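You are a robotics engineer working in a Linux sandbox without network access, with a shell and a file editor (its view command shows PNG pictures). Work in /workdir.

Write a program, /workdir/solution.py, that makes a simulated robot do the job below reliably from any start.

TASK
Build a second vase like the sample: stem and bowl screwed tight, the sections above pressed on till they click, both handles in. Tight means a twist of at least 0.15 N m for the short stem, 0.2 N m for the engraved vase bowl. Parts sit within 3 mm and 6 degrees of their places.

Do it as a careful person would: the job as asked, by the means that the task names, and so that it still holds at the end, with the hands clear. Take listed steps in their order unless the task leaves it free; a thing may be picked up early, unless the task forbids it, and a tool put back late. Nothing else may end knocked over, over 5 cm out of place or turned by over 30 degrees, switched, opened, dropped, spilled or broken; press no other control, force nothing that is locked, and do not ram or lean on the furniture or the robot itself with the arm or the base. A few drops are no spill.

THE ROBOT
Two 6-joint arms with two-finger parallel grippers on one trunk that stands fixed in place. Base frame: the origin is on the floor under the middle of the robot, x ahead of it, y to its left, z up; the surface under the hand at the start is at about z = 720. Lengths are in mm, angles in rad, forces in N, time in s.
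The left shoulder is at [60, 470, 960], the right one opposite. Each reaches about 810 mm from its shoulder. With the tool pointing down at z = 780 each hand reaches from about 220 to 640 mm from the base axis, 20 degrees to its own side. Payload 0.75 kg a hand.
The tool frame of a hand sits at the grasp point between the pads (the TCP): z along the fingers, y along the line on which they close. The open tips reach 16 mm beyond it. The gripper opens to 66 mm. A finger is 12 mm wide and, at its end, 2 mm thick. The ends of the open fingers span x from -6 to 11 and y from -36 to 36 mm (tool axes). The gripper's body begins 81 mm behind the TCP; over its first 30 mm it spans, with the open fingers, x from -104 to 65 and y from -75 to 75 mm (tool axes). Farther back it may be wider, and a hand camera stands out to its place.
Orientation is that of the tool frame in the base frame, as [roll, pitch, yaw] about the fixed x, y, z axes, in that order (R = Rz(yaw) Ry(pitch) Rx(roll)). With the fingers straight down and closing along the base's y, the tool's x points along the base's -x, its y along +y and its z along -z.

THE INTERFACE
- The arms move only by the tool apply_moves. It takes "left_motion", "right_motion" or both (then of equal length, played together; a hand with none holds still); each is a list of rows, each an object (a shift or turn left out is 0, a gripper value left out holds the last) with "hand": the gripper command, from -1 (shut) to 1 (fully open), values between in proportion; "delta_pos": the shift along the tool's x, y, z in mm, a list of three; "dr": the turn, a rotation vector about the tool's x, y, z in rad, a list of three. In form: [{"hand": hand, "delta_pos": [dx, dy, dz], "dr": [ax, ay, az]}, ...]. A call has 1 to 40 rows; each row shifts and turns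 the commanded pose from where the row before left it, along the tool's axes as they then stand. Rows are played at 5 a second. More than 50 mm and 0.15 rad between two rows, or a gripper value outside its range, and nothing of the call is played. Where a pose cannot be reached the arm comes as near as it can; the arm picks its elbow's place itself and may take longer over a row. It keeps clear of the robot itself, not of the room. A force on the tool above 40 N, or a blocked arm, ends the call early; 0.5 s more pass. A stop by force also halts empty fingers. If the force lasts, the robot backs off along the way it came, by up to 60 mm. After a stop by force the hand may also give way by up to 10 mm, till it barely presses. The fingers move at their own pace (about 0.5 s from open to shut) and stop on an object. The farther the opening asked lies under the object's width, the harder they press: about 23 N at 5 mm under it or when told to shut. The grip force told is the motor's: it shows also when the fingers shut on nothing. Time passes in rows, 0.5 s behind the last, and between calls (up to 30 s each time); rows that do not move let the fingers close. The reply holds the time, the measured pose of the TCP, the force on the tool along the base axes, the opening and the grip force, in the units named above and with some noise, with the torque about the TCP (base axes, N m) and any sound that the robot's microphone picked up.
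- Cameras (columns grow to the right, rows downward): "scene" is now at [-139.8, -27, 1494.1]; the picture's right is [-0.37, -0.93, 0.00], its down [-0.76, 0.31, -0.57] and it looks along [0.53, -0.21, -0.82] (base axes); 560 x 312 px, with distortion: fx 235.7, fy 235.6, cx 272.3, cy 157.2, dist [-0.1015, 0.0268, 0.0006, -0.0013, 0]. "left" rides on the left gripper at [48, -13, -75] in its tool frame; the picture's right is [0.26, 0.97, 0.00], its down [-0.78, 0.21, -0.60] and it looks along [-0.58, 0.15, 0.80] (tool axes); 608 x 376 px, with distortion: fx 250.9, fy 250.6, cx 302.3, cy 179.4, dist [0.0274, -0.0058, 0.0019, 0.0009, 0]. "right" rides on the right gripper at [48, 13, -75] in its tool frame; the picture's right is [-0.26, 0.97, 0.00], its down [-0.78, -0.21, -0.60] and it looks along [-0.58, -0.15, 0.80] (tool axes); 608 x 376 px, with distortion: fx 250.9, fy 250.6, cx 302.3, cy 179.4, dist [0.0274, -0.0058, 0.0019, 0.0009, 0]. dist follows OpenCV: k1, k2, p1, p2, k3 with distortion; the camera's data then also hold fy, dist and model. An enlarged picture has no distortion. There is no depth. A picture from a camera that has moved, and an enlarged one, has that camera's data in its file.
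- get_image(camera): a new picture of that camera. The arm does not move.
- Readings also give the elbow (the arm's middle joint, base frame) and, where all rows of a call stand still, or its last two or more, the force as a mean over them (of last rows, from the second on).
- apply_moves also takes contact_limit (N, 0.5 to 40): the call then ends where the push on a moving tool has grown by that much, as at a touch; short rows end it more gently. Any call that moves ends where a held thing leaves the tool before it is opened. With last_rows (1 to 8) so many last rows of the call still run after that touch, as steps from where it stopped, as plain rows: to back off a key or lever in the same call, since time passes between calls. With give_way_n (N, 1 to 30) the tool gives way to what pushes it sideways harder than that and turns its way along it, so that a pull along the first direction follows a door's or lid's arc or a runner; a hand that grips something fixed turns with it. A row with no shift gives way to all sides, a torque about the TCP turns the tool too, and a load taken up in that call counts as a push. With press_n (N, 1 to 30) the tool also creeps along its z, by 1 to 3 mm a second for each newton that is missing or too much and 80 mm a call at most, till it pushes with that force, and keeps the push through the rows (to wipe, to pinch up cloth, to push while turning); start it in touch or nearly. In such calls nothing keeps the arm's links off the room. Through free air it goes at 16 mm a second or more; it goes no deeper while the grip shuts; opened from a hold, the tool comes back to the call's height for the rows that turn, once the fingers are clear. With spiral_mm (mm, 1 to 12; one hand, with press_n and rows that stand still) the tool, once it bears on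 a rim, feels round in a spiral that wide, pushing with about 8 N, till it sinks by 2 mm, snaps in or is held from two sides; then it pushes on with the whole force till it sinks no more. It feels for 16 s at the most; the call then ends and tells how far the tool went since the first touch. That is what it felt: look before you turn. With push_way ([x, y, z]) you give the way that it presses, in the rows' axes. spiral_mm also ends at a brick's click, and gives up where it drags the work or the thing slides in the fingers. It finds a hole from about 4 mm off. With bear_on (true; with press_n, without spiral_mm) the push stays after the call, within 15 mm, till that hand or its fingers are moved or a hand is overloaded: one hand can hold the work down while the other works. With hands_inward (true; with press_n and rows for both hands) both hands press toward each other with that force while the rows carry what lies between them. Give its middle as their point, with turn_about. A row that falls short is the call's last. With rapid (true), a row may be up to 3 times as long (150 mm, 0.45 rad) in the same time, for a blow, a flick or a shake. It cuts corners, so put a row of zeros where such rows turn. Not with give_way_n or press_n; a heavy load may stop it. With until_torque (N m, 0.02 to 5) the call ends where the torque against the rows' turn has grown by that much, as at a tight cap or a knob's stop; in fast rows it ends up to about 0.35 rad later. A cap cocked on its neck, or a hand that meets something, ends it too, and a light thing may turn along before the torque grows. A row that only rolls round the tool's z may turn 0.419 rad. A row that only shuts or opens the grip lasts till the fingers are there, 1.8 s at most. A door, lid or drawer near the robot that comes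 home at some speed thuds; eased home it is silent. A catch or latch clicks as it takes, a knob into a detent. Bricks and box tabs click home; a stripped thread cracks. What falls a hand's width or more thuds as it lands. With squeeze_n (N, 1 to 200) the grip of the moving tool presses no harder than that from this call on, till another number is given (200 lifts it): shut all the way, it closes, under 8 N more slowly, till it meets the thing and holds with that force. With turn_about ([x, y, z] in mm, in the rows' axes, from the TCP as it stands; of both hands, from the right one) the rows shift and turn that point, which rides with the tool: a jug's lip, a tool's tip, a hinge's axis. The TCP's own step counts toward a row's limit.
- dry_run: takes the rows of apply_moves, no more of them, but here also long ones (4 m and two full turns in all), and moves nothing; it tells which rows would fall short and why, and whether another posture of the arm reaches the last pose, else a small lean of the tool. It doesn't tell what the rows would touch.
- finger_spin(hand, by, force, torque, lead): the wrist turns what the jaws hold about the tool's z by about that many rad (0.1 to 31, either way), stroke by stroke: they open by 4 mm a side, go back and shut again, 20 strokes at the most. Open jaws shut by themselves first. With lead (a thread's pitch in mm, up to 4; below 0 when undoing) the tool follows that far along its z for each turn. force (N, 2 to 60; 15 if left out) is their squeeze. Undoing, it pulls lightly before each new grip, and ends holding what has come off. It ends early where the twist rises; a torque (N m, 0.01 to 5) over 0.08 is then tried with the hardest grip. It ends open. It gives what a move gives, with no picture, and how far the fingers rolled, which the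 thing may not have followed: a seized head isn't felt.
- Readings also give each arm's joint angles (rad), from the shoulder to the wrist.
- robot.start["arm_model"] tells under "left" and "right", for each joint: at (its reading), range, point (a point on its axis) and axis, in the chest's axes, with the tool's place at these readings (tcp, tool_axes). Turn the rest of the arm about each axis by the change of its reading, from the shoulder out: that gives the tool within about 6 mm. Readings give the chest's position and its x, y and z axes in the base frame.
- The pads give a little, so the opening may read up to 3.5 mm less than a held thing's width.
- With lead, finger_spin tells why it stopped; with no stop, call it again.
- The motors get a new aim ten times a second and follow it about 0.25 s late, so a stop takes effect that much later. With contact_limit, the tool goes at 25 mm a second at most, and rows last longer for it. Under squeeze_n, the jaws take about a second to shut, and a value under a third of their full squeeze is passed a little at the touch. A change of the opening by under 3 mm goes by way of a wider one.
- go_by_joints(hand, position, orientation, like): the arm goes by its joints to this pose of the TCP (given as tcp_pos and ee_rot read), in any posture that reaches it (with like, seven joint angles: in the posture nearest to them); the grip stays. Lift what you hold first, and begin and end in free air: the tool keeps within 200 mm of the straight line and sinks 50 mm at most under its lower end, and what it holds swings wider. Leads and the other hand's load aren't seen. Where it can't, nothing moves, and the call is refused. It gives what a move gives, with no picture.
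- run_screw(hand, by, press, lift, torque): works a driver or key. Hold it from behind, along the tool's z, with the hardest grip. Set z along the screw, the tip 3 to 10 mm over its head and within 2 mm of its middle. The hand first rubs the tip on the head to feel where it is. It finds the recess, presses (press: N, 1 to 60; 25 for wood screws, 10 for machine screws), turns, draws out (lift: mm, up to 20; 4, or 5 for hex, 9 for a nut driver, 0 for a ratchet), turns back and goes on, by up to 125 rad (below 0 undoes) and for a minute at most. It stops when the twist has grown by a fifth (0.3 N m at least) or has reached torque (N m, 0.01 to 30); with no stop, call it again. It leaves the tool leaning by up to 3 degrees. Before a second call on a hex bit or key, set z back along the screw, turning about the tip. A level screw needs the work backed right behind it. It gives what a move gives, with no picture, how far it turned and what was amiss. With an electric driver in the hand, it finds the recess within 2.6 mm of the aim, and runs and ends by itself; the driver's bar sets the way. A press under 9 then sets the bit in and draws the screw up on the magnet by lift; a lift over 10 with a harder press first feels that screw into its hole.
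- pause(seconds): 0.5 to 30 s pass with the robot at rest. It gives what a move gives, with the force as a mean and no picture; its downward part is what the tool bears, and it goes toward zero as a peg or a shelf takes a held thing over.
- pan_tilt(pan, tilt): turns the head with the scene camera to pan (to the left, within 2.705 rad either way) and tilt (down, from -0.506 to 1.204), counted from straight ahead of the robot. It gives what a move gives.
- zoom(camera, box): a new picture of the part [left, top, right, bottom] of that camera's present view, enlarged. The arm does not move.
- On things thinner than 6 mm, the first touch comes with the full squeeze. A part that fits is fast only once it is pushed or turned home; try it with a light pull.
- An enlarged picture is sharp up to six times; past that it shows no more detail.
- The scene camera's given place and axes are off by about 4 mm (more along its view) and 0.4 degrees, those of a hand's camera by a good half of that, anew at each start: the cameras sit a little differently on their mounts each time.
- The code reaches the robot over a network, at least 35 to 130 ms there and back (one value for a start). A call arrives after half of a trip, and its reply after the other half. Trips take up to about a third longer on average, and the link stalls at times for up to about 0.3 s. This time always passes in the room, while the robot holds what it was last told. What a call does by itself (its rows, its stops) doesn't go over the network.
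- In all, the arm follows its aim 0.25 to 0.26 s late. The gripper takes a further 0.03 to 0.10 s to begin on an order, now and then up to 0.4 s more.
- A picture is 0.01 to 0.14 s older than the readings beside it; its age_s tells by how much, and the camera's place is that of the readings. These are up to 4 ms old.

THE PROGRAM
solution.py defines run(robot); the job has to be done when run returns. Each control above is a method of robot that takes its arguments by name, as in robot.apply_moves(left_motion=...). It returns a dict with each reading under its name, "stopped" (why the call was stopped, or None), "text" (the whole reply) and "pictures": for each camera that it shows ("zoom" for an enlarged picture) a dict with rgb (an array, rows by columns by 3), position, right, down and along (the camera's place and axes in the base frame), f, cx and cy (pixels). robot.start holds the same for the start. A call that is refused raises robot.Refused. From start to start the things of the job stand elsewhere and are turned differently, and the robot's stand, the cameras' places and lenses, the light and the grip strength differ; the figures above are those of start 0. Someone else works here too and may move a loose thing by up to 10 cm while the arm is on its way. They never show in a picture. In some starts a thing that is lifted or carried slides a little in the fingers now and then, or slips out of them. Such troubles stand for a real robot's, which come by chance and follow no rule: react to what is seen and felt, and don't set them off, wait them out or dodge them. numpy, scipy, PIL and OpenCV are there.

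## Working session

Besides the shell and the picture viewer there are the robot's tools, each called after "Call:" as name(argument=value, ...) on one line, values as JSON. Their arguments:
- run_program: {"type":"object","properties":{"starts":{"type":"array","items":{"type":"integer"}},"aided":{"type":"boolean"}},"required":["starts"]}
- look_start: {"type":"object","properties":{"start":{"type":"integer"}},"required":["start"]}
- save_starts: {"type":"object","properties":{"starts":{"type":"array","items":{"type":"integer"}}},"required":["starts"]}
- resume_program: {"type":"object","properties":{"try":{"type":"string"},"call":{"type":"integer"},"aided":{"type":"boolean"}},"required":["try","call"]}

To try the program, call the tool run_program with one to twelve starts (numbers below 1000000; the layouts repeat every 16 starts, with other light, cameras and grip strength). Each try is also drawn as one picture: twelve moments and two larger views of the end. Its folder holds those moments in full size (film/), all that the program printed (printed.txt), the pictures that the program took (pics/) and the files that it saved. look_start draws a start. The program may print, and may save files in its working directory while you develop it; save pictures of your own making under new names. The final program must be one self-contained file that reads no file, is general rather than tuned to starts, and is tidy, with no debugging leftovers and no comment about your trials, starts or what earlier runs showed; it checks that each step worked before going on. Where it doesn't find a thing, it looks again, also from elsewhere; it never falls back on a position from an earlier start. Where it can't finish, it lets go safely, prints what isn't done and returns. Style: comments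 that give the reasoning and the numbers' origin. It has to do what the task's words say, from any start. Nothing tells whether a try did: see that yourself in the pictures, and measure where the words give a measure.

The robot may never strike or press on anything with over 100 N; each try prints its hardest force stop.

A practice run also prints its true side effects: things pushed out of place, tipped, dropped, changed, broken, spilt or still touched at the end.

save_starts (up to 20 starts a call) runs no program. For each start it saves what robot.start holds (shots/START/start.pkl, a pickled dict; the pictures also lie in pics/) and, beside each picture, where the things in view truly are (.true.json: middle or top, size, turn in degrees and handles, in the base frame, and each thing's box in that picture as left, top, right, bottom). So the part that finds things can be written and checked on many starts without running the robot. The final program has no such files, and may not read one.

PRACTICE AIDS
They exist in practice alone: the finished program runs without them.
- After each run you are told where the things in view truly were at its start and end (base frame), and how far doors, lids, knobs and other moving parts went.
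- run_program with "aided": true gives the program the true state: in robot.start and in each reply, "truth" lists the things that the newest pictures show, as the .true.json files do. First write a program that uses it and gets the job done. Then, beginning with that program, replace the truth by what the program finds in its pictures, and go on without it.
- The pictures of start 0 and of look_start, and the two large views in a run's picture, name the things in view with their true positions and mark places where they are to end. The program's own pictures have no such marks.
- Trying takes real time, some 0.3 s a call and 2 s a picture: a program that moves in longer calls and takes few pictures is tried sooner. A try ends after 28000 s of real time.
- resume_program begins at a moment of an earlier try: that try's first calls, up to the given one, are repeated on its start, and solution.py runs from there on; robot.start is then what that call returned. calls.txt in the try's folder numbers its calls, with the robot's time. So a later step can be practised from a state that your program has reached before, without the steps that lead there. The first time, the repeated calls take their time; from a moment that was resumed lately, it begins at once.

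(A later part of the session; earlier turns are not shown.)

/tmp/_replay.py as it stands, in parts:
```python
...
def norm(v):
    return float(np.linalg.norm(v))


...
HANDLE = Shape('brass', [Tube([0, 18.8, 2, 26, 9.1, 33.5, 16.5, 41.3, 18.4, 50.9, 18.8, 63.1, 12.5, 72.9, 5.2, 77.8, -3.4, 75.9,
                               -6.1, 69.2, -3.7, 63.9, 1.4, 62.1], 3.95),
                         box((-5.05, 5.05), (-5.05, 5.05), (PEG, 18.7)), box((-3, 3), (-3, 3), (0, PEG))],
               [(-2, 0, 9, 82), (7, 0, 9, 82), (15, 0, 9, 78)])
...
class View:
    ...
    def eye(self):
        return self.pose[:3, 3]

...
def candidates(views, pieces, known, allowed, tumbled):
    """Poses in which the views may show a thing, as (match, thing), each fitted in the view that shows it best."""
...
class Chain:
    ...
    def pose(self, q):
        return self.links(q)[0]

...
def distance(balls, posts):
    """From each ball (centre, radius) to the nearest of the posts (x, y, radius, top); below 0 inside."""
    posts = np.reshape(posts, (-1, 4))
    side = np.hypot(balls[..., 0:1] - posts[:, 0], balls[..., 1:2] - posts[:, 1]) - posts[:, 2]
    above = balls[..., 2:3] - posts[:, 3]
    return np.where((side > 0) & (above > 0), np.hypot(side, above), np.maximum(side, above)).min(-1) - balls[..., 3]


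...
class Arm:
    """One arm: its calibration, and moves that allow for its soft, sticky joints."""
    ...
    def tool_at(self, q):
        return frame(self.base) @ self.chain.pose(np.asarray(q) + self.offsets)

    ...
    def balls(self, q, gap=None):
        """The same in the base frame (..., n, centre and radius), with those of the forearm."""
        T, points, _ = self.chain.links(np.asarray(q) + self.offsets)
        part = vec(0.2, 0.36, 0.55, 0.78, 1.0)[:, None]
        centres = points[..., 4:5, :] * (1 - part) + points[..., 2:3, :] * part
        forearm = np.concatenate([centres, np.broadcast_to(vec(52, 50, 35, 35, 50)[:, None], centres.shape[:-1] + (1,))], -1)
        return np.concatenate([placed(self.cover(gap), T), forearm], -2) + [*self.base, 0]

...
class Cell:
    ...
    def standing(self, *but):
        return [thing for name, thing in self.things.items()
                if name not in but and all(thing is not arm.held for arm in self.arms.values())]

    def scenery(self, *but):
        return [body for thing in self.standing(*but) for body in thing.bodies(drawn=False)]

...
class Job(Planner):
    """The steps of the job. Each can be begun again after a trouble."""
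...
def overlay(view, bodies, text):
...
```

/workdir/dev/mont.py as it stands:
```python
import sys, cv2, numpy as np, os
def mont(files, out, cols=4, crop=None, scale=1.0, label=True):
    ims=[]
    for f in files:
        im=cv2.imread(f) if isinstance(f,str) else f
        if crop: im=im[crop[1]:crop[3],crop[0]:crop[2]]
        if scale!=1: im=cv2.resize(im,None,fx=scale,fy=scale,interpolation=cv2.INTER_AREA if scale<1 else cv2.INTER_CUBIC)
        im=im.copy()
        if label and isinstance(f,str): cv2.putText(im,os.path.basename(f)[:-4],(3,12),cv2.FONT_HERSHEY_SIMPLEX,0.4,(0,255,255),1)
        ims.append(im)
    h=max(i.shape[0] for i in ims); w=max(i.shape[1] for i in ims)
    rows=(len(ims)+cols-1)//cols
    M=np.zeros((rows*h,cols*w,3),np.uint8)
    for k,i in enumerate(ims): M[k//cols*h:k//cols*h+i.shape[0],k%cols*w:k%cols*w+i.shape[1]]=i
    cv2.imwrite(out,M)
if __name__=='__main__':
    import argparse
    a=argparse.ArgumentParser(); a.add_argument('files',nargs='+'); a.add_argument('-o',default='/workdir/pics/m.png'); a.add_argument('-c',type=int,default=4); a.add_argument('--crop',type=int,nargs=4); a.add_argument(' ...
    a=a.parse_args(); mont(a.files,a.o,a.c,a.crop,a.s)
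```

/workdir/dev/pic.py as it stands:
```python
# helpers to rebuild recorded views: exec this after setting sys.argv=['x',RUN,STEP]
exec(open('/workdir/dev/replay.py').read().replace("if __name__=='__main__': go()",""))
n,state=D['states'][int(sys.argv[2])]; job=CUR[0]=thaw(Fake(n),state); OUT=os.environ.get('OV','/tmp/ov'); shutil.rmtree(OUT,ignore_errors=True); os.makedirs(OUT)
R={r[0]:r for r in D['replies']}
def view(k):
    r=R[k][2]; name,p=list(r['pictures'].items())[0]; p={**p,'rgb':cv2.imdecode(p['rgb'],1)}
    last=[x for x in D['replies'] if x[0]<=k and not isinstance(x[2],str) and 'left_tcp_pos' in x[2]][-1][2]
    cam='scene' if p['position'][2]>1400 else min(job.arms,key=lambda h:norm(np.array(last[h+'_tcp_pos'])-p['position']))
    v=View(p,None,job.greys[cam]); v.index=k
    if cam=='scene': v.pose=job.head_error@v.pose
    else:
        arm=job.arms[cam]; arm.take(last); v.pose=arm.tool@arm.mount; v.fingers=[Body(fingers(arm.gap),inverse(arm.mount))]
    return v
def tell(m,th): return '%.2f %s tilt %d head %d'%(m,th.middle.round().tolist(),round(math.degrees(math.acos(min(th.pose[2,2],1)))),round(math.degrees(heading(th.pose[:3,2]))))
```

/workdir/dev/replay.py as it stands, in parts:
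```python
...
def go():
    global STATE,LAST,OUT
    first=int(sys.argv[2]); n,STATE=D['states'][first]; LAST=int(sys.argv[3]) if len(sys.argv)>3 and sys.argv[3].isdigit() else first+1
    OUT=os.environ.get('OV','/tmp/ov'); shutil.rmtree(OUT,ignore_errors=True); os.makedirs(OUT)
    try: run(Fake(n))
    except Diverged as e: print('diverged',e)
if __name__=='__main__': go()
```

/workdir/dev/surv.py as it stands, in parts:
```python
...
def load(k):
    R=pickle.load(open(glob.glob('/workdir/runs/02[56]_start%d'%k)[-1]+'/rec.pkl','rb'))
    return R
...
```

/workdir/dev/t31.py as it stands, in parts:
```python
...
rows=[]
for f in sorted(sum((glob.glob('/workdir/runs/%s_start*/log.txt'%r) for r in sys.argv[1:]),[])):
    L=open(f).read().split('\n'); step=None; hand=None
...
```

```bash
cd /workdir; python3 - <<'E'
import pickle
with open('runs/031_start3/replay.stream','rb') as g:
    while g.peek(1):
        n,name,r=pickle.load(g)
        if 204<=n<=231 and not isinstance(r,str):
            T=[t for t in r.get('truth') or [] if 'bowl' in t['name']]
            print(n,name,r.get('time_s'),r.get('right_tcp_pos'),r.get('left_tcp_pos'),[(t['centre'],t['tilt']) for t in T],[l for l in r['text'].split('\n') if 'heard' in l or 'stopped' in l])
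        if n==236: print([(t['name'],t['centre'],t['yaw']) for t in r['truth']])
E
cat > dev/t33.py <<'E'
import sys; sys.argv=['x','031_start3','5']
exec(open('/workdir/dev/pic.py').read())
print(job.things['bowl'].place)
job.things.pop('bowl'); others=job.scenery()
for k in (230,238,239,241,293,295):
    if R[k][1] in('zoom','get_image'): cv2.imwrite('/tmp/ov/%d.jpg'%k,overlay(view(k),[],str(k)))
E
export OMP_NUM_THREADS=1 OPENBLAS_NUM_THREADS=1; python3 dev/t33.py; python3 dev/mont.py /tmp/ov/*.jpg -c 3
```

```text
204 apply_moves 427.3 [290.3, -56.5, 865.8] [295.1, 95.0, 792.0] [([326.0, -204.0, 748.0], 0)] []
205 apply_moves 430.5 [290.4, -56.5, 865.9] [290.3, 91.8, 791.3] [([326.0, -204.0, 748.0], 0)] []
206 apply_moves 433.7 [290.4, -56.5, 866.0] [288.2, 97.0, 790.9] [([326.0, -204.0, 748.0], 0)] []
207 apply_moves 434.8 [290.4, -56.5, 866.0] [288.2, 97.1, 791.0] [([326.0, -204.0, 748.0], 0)] []
208 apply_moves 436.4 [290.4, -56.5, 866.0] [288.2, 96.4, 791.1] [([326.0, -204.0, 748.0], 0)] []
209 apply_moves 437.8 [290.5, -56.5, 866.1] [287.6, 96.9, 801.5] [([326.0, -204.0, 748.0], 0)] []
210 apply_moves 441.1 [290.5, -56.5, 866.1] [289.6, 94.7, 804.0] [([326.0, -204.0, 748.0], 0)] []
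211 zoom None None None [([326.0, -204.0, 748.0], 0)] []
212 zoom None None None [([326.0, -204.0, 748.0], 0)] []
213 apply_moves 444.3 [290.5, -56.5, 866.2] [294.5, 97.4, 804.9] [([326.0, -204.0, 748.0], 0)] []
214 apply_moves 445.8 [290.5, -56.5, 866.2] [292.0, 98.5, 800.7] [([326.0, -204.0, 748.0], 0)] []
215 apply_moves 446.8 [290.5, -56.5, 866.2] [290.5, 98.0, 799.7] [([326.0, -204.0, 748.0], 0)] []
216 apply_moves 448.4 [290.5, -56.5, 866.2] [290.5, 98.2, 793.3] [([326.0, -204.0, 748.0], 0)] []
217 apply_moves 449.1 [290.6, -56.5, 866.2] [290.4, 98.1, 791.6] [([326.0, -204.0, 748.0], 0)] []
218 apply_moves 450.7 [290.6, -56.5, 866.2] [290.7, 98.2, 791.3] [([326.0, -204.0, 748.0], 0)] []
219 apply_moves 452.3 [290.6, -56.5, 866.2] [290.7, 98.2, 791.1] [([326.0, -204.0, 748.0], 0)] []
220 apply_moves 454.2 [290.6, -56.5, 866.2] [293.2, 97.9, 790.7] [([326.0, -204.0, 748.0], 0)] []
221 apply_moves 456.4 [290.6, -56.5, 866.3] [294.4, 95.2, 790.3] [([326.0, -204.0, 748.0], 0)] []
222 apply_moves 458.6 [290.6, -56.5, 866.3] [292.8, 93.0, 790.2] [([326.0, -204.0, 748.0], 0)] []
223 apply_moves 460.6 [290.6, -56.5, 866.3] [291.0, 93.5, 788.5] [([326.0, -204.0, 748.0], 0)] []
224 apply_moves 462.6 [290.6, -56.5, 866.4] [287.2, 95.5, 788.3] [([326.0, -204.0, 748.0], 0)] []
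225 apply_moves 463.7 [290.6, -56.5, 866.4] [287.2, 95.6, 788.5] [([326.0, -204.0, 748.0], 0)] []
226 apply_moves 465.3 [290.6, -56.5, 866.4] [286.8, 95.0, 788.5] [([326.0, -204.0, 748.0], 0)] []
227 apply_moves 466.7 [290.6, -56.5, 866.4] [287.8, 94.2, 797.7] [([326.0, -204.0, 748.0], 0)] []
228 apply_moves 468.3 [290.7, -56.5, 866.4] [287.6, 94.7, 827.2] [([326.0, -204.0, 748.0], 0)] []
229 apply_moves 473.6 [323.5, -217.7, 823.9] [287.9, 93.7, 828.8] [([395.0, -144.0, 743.0], 67)] []
230 zoom None None None [([395.0, -144.0, 743.0], 68)] []
231 apply_moves 475.9 [323.3, -218.1, 823.5] [286.6, 94.0, 885.1] [([395.0, -144.0, 743.0], 68)] []
[('vase foot', [292.0, 100.0, 741.0], 170.0), ('black foot bead', [292.0, 101.0, 747.0], 120.0), ('scroll handle', [357.0, -76.0, 773.0], -113.0), ('scroll handle', [305.0, -54.0, 773.0], -113.0), ('short stem', [292.0, 100.0, 772.0], 125.0), ('engraved vase bowl', [395.0, -144.0, 743.0], -125.0), ('copper band', [424.0, 104.0, 731.0], -172.0), ('lugged shoulder', [387.0, 238.0, 745.0], 10.0), ('copper collar', [516.0, 311.0, 730.0], 99.0), ('black neck', [512.0, 57.0, 741.0], -65.0), ('round knop', [437.0, 35.0, 734.0], -18.0), ('fluted mouth', [357.0, 367.0, 743.0], -163.0)]
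[ 330.48 -201.54  717.17]
```

View /workdir/pics/m.png

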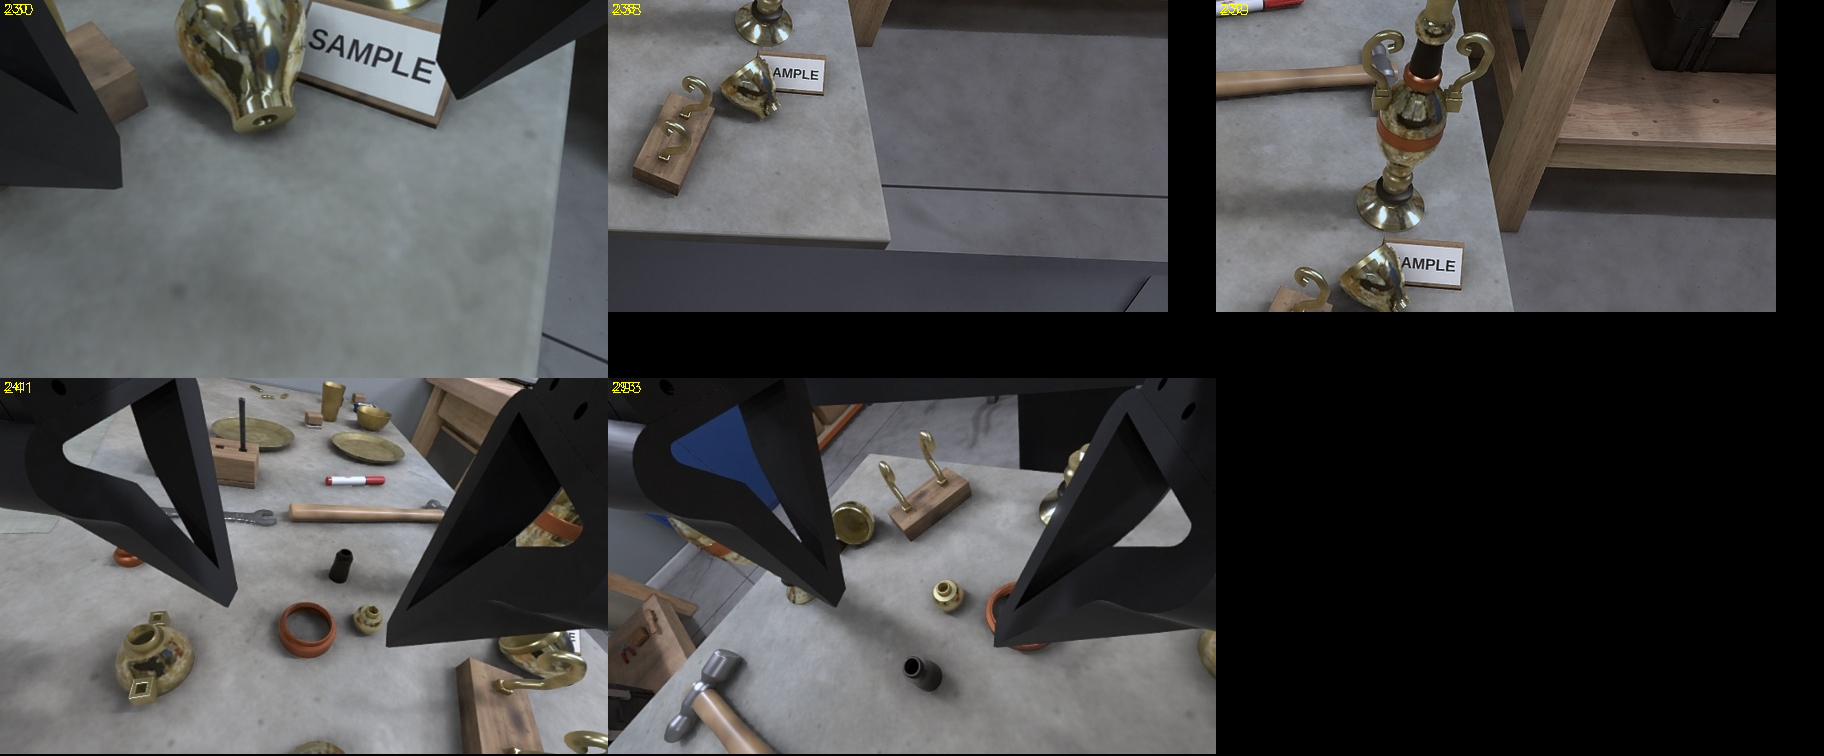

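```bash
cd /workdir; grep -H "is not where it was" runs/02[6-9]*/log.txt runs/03*/log.txt | cut -c1-110 | sed 's/runs\///; s/\/log.txt//' | head -20; cat > dev/t34.py <<'E'
import sys; sys.argv=['x','031_start3','5','own']
exec(open('/workdir/dev/replay.py').read().replace("if __name__=='__main__': go()",""))
_f=Arm.follow
def follow(s,path,**k):
    if s.cell.ncalls==228:
        p=np.array([(326,-204,29,776)])
        for q in path: 
            b=s.balls(q); d=distance(b,p); print(s.tool_at(q)[:3,3].round(),s.tool_at(q)[:3,2].round(2),'%.0f'%d.min(),d.argmin())
    _f(s,path,**k)
Arm.follow=follow
class Stop(BaseException): pass
def recover(s,keep): raise SystemExit
Job.recover=recover
go()
E
export OMP_NUM_THREADS=1 OPENBLAS_NUM_THREADS=1; python3 dev/t34.py | cut -c1-150
```

```text
027_start12:  87  208  TROUBLE the bead is not where it was take < take < fetch < add < logged
028_start0: 441  801  TROUBLE the collar is not where it was take < take < fetch < add < logged
029_start14: 116  348  TROUBLE the bead is not where it was take < take < move < set_aside < fetc
029_start14: 147  442  TROUBLE the bead is not where it was take < take < move < set_aside < fetc
029_start14: 355 1256  TROUBLE the bead is not where it was take < take < move < set_aside < fetc
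029_start4: 616 1124  TROUBLE the neck is not where it was take < take < fetch < add < logged
029_start6: 250  606  TROUBLE the stem is not where it was take < take < fetch < add < logged
031_start15: 447  941  TROUBLE the collar is not where it was seize < seize < take < fetch < add 
031_start3: 230  474  TROUBLE the bowl is not where it was seize < seize < take < fetch < add < l
031_start6: 125  313  TROUBLE the stem is not where it was seize < seize < take < fetch < add < l
031_start7: 232  487  TROUBLE the bowl is not where it was seize < seize < take < fetch < add < l
031_start8: 515 1031  TROUBLE the collar is not where it was seize < seize < take < fetch < add <
[290. -56. 869.] [ 0.01  0.64 -0.77] 103 22
[290. -57. 876.] [ 0.02  0.64 -0.77] 110 22
[289. -59. 884.] [ 0.02  0.63 -0.77] 119 22
[289. -62. 893.] [ 0.03  0.63 -0.78] 128 22
[289. -64. 901.] [ 0.04  0.63 -0.78] 137 22
[289. -67. 908.] [ 0.05  0.62 -0.78] 144 22
[289. -68. 912.] [ 0.06  0.62 -0.78] 148 11
[291. -75. 906.] [ 0.07  0.6  -0.8 ] 139 11
[294. -85. 899.] [ 0.08  0.57 -0.82] 128 8
[297. -96. 890.] [ 0.09  0.54 -0.84] 112 8
[ 301. -109.  880.] [ 0.1   0.49 -0.86] 96 8
[ 305. -124.  870.] [ 0.12  0.45 -0.88] 80 8
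[ 308. -139.  860.] [ 0.14  0.4  -0.9 ] 65 8
[ 312. -154.  852.] [ 0.15  0.36 -0.92] 54 8
[ 315. -169.  844.] [ 0.17  0.32 -0.93] 47 8
[ 318. -182.  837.] [ 0.18  0.28 -0.94] 41 8
[ 321. -193.  832.] [ 0.2   0.25 -0.95] 37 8
[ 323. -202.  828.] [ 0.21  0.22 -0.95] 33 8
[ 324. -208.  825.] [ 0.22  0.2  -0.95] 31 0
230 add ('bowl',) Trouble: the bowl is not where it was
 230  474 END real 0 cpu 1
```

```bash
cd /workdir; cat > dev/t33.py <<'E'
import sys; sys.argv=['x','031_start15','13']
exec(open('/workdir/dev/pic.py').read())
blk=job.things['block']; print(blk.place, blk.pose[:3,0])
T=[t for t in R[661][2]['truth'] if 'handle' in t['name']]; print([(t['centre'],t['yaw'],t['tilt']) for t in T])
blk.pieces=[blk.pieces[0]]+[p for p in blk.pieces[1:] if any(norm((blk.pose@p[1])[:2,3]-t['centre'][:2])<15 and t['tilt']<10 and t['name']!='handle block' for t in T)]
others=job.scenery()
for ks in ([657,658,659,660,661,662],[665],[667]):
    vs=[view(k) for k in ks]
    c=sorted(candidates(vs,[(HANDLE,np.eye(4))],job.standing(),job.searched,True),key=lambda m:-m[0])
    print(ks,[tell(*x) for x in c[:4]])
for k in (659,661,665,667,670,672): cv2.imwrite('/tmp/ov/%d.jpg'%k,overlay(view(k),[],str(k)))
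E
export OMP_NUM_THREADS=1 OPENBLAS_NUM_THREADS=1; python3 dev/t33.py; python3 dev/mont.py /tmp/ov/*.jpg -c 3
```

```text
[ 277.   -169.93  720.32] [1.   0.06 0.  ]
[([309.0, -129.0, 725.0], 86.0, 91), ([252.0, -178.0, 773.0], -87.0, 1)]
[657, 658, 659, 660, 661, 662] ['0.11 [526.0, 77.0, 725.0] tilt 91 head -85', '0.04 [536.0, 80.0, 725.0] tilt 86 head 70', '0.02 [379.0, 46.0, 725.0] tilt 96 head 23', '0.01 [359.0, 46.0, 725.0] tilt 83 head 157']
[665] ['0.21 [276.0, -113.0, 725.0] tilt 91 head 169', '0.20 [256.0, -119.0, 725.0] tilt 82 head 142', '0.19 [325.0, -118.0, 725.0] tilt 88 head -4', '0.11 [565.0, -720.0, 725.0] tilt 90 head 102']
[667] ['0.11 [320.0, -119.0, 725.0] tilt 83 head -8', '0.09 [309.0, -107.0, 725.0] tilt 86 head 32', '0.08 [411.0, -236.0, 725.0] tilt 95 head 105', '0.05 [315.0, -114.0, 725.0] tilt 79 head 3']
```

View /workdir/pics/m.png

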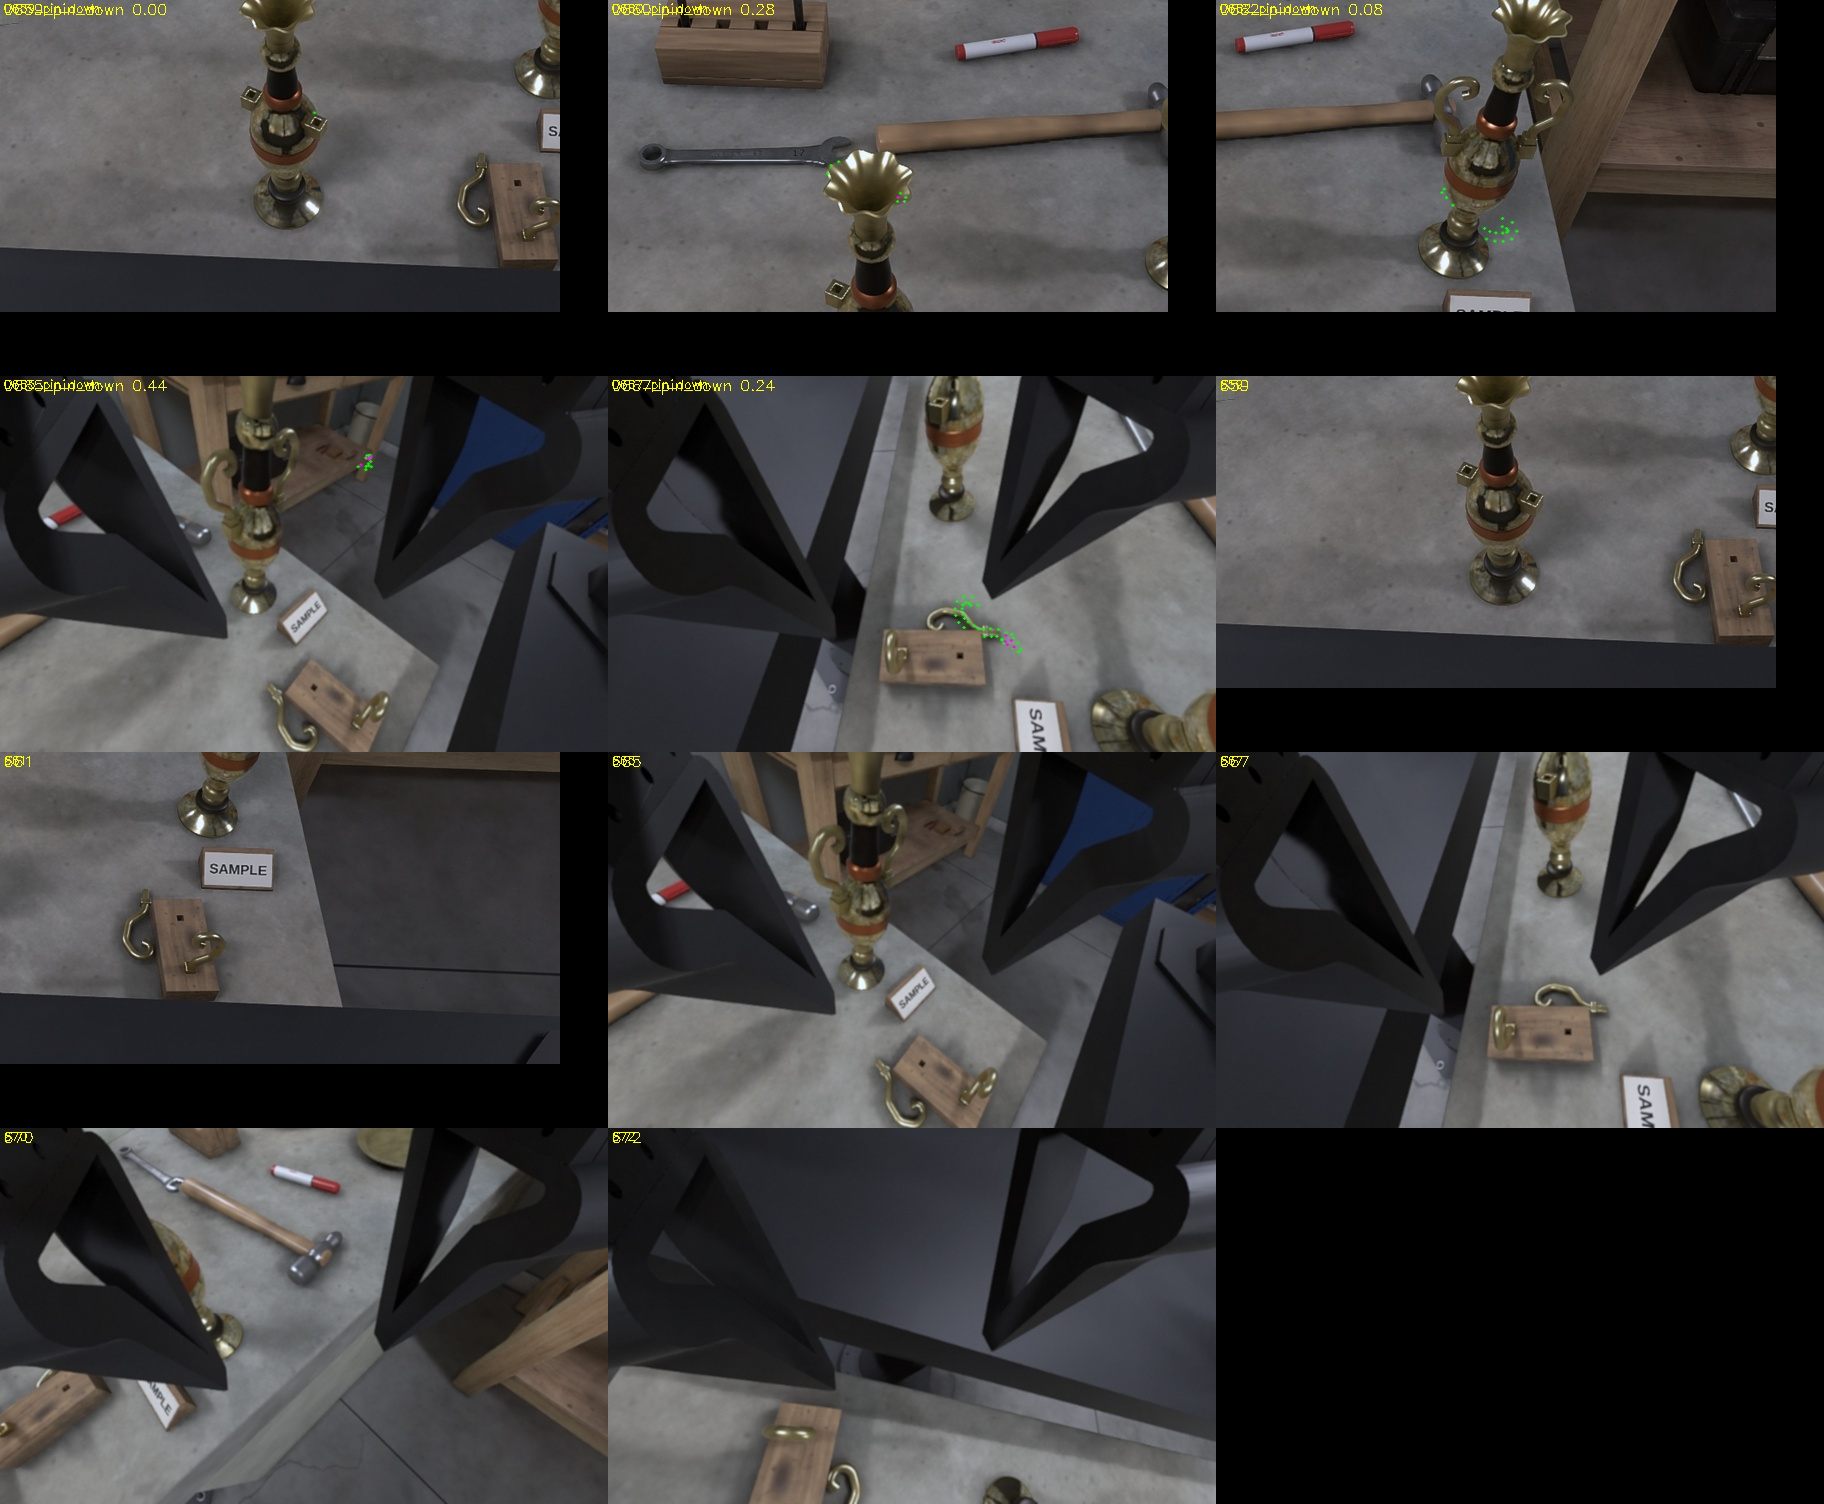

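```bash
cd /workdir; sed -n '/STEP 14/,$p' runs/031_start6/log.txt | grep -v "confirm \(sample\|sign\)" | cut -c1-200 | tail -62; grep -B12 -A6 "cannot reach" runs/031_start7/log.txt | cut -c1-200
```

```text
 723 1444       settle 3 calls [-0.36  0.02 -0.43] [ 0.3 -0.1  0. ] elbow 2.40
 725 1447       lower 16.5 [-0.21  0.23 -0.04] F [-0.2  0.5  1.2]
 726 1448       close gap 7.1 of 7.3 hold [37.57  0.1  78.99]
 728 1451       block match 0.06 z 1
 728 1451       block match 0.81 z 19
 732 1459  TROUBLE the block comes up with the handle draw_handle < fetch_handle < add_handle < logged
 732 1459  RECOVER
 739 1466    confirm block True match 0.67 moved [-2.2 -0.9 -1.3] err [-6.3 -3.6]
 739 1466    confirm foot True match 0.63 moved [-0.  0.  0.] err [-5.1 -2.6]
 739 1466   take handle right lean 0.42 cost 1.6
 741 1476    confirm block True match 0.75 moved [1.9 1.6 0.8] err [-4.4 -2. ]
 744 1480       settle 3 calls [ 0.27  0.04 -1.03] [ 0.2 -0.3 -0.3] elbow 2.37
 747 1484       lower 17.0 [-0.24  0.2   0.43] F [-0.1  0.8  1.6]
 748 1485       close gap 7.0 of 7.3 hold [30.64 -0.55 82.47]
 750 1488       block match 0.81 z -0
 750 1488       block match 0.04 z 13
 750 1488       skim 123 load height 31 max 176 end 176
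 754 1512    watch left True moved far 239 slope 0.29
 755 1512       regard 0.78 [-2.62  0.67  5.01] [ 0.4 -6.2  0.3]
 758 1515     observe first vase 854:0.88 top 69:0.36 fing 0.31 part 229:0.87 slid [ 0.1 -0.  -0.9] vase [-1.2 -1.1 -0.3] cam [-0.9 -0.7 -1.1] rel [ 1.52 -2.59] z 168.6 tilt 0.5
 772 1542       settle 14 calls [ 0.34  0.97 -0.9 ] [ 0.2 -0.  -0.2] elbow 0.89
 774 1542     observe  vase 866:0.89 top 68:0.43 fing 0.35 part 237:0.90 slid [-0.  -0.   0.1] vase [ 0.2  0.4 -0.1] cam [-0.3 -0.6 -1. ] rel [-0.52 -1.3 ] z 159.0 tilt 0.2
 782 1557       settle 8 calls [-0.25 -0.12 -1.04] [ 0.1  0.2 -0.1] elbow 0.89
 784 1557     observe  vase 850:0.90 top 68:0.43 fing 0.31 part 236:0.89 slid [-0.1  0.   0. ] vase [0.2 0.7 0.3] cam [-0.5 -0.8 -1. ] rel [ 0.09 -0.52] z 158.9 tilt 0.3
 786 1563       settle 2 calls [-0.36  0.05 -1.38] [ 0.1 -0.1 -0.1] elbow 0.86
 788 1563     observe  vase 850:0.89 top 67:0.43 fing 0.30 part 236:0.86 slid [-0.  -0.  -0.1] vase [0.  0.9 0.2] cam [-0.8 -0.7 -0.9] rel [ 0.34 -1.03] z 159.5 tilt 0.2
 798 1581       settle 10 calls [-0.02  0.15 -1.31] [ 0.  -0.2  0.1] elbow 0.84
 800 1581     observe  vase 853:0.90 top 67:0.45 fing 0.33 part 237:0.91 slid [-0.  -0.   0.1] vase [0.5 0.8 0.3] cam [-0.4 -0.5 -0.9] rel [-0.46 -0.95] z 159.1 tilt 0.0
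 808 1596       settle 8 calls [ 0.12 -0.2  -1.4 ] [ 0.1 -0.2 -0.1] elbow 0.82
 810 1596     observe  vase 855:0.89 top 70:0.49 fing 0.35 part 233:0.88 slid [-0.1  0.   0.1] vase [-0.   1.1  0.2] cam [-0.7 -0.6 -0.9] rel [-0.12 -0.81] z 159.4 tilt 0.3
 810 1596  TROUBLE the part does not come to rest over its place insert < _dropping < add_handle < logged
 810 1596  RECOVER
 811 1598       skim none
 813 1606    watch left True stays far 238 slope 0.27
 814 1606       regard 0.96 [-0.65 -0.18  0.85] [ 0.2 -0.8  0.5]
 817 1608     observe first vase 857:0.89 top 69:0.49 fing 0.31 part 223:0.87 slid [ 0.7  0.1 -0.8] vase [-0.6  0.3  0. ] cam [-0.9 -0.6 -1.1] rel [-0.22 -2.88] z 169.4 tilt 0.7
 826 1621       settle 9 calls [-0.14  0.22 -1.59] [ 0.1 -0.2 -0.1] elbow 0.78
 828 1621     observe  vase 873:0.90 top 63:0.48 fing 0.32 part 234:0.88 slid [-0.1  0.   0. ] vase [0.8 0.7 0.4] cam [-0.8 -0.3 -0.9] rel [-0.72 -0.92] z 159.3 tilt 0.1
 830 1626       settle 2 calls [0.03 0.1  0.34] [ 0.1 -0.2 -0.1] elbow 0.77
 832 1626     observe  vase 852:0.90 top 65:0.52 fing 0.33 part 235:0.90 slid [ 0.  0. -0.] vase [0.5 0.8 0.3] cam [-0.7 -0.3 -1. ] rel [-0.56 -0.93] z 157.6 tilt 0.1
 844 1646       settle 12 calls [-0.05 -0.24 -2.31] [ 0.1 -0.1 -0.1] elbow 0.73
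 846 1646     observe  vase 857:0.91 top 55:0.55 fing 0.34 part 233:0.90 slid [-0.2 -0.   0. ] vase [0.3 1.  0.1] cam [-1.  -0.4 -1. ] rel [-0.24 -0.75] z 160.3 tilt 0.1
 851 1656       settle 5 calls [-0.29  0.19 -1.94] [ 0.1 -0.4  0. ] elbow 0.70
 853 1656     observe  vase 861:0.90 top 52:0.50 fing 0.37 part 235:0.91 slid [0.1 0.  0.2] vase [1.1 0.7 0.6] cam [-0.4 -0.4 -0.5] rel [-0.89 -0.95] z 159.3 tilt 0.3
 857 1664       settle 4 calls [-0.28 -0.   -0.63] [ 0.1 -0.1  0.1] elbow 0.70
 859 1664     observe  vase 831:0.92 top 53:0.57 fing 0.35 part 236:0.89 slid [-0.2  0.  -0.2] vase [ 0.1  0.7 -0.2] cam [-0.4 -0.4 -1. ] rel [ 0.2 -0.7] z 159.3 tilt 0.3
 859 1664  TROUBLE the part does not come to rest over its place insert < _dropping < add_handle < logged
 859 1664  RECOVER
 860 1667       skim none
 860 1667  TROUBLE the right arm cannot reach its place reach < glide < rise < travel < go < come_over
 860 1667  RECOVER
 861 1668       skim none
 861 1668  TROUBLE the right arm cannot reach its place reach < glide < rise < travel < go < come_over
 861 1668  RECOVER
 861 1668       skim none
 861 1668  TROUBLE the right arm cannot reach its place reach < glide < rise < travel < go < come_over
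 861 1668  RECOVER
 861 1668       skim none
 861 1668  TROUBLE the right arm cannot reach its place reach < glide < rise < travel < go < come_over
 861 1668       skim none
 863 1679       skim none
 863 1679 END real 3091 cpu 131
 245  531    confirm bowl True match 0.72 moved [ 0.   2.3 -1. ] err [4.4 1.9]
 248  536       settle 3 calls [-0.32  0.26 -1.06] [-0.2 -0.3  0. ] elbow 1.02
 251  540       lower 22.2 [-0.39  0.26 -0.36] F [-3.1  3.9  1. ]
 252  542       close gap 57.0 of 56.6 hold [33.86  0.31 44.43]
 253  543       skim 82 load height 3 max 99 end 93
 257  568    watch right True moved far 299 slope 0.29
 258  568       regard 0.90 [-0.5   0.72  0.4 ] [ 0.2 -0.9 -0.2]
 261  569     observe first vase 171:0.93 top 171:0.93 fing 0.32 part 745:0.91 slid [ 0.  0. -0.] vase [-2.4 -0.9  1.1] cam [-1.7  2.8  3.4] rel [ 2.32 -0.37] z 82.6 tilt 0.6
 272  589       settle 11 calls [-0.4  -0.17 -1.69] [0.1 0.3 0.1] elbow 0.93
 274  589     observe  vase 162:0.94 top 162:0.94 fing 0.36 part 790:0.91 slid [-0.  0. -0.] vase [ 0.1 -0.  -0. ] cam [-1.7  2.7  3.6] rel [0.32 0.21] z 75.8 tilt 0.4
 278  595       lower 9.7 [-0.37  0.01  0.57] F [ 3.3 -4.1  4. ]
 280  595     observe  vase 164:0.88 top 163:0.88 fing 0.39 part 775:0.91 slid [-0.   0.   0.1] vase [-0.1  0.1  0.1] cam [-1.4  2.7  3.1] rel [ 0.03 -0.07] z 66.6 tilt 0.0
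 282  599  TROUBLE the left arm cannot reach its place reach < glide < back_off < release < attach < add
 282  599  RECOVER
 293  626    confirm sample True match 0.62 moved [-0. -0. -0.] err [ 4.3 -0.3]
 293  626    confirm block True match 0.75 moved [-0.1  0.   0.1] err [3.5 0.3]
 293  626    confirm sign True match 1.05 moved [ 0. -0. -0.] err [1.6 0.6]
 293  626    confirm foot True match 0.75 moved [ 2.2  0.7 -0.9] err [4.1 1.5]
 293  626    confirm band True match 0.80 moved [ 0.  0. -0.] err [4.9 1.7]
```

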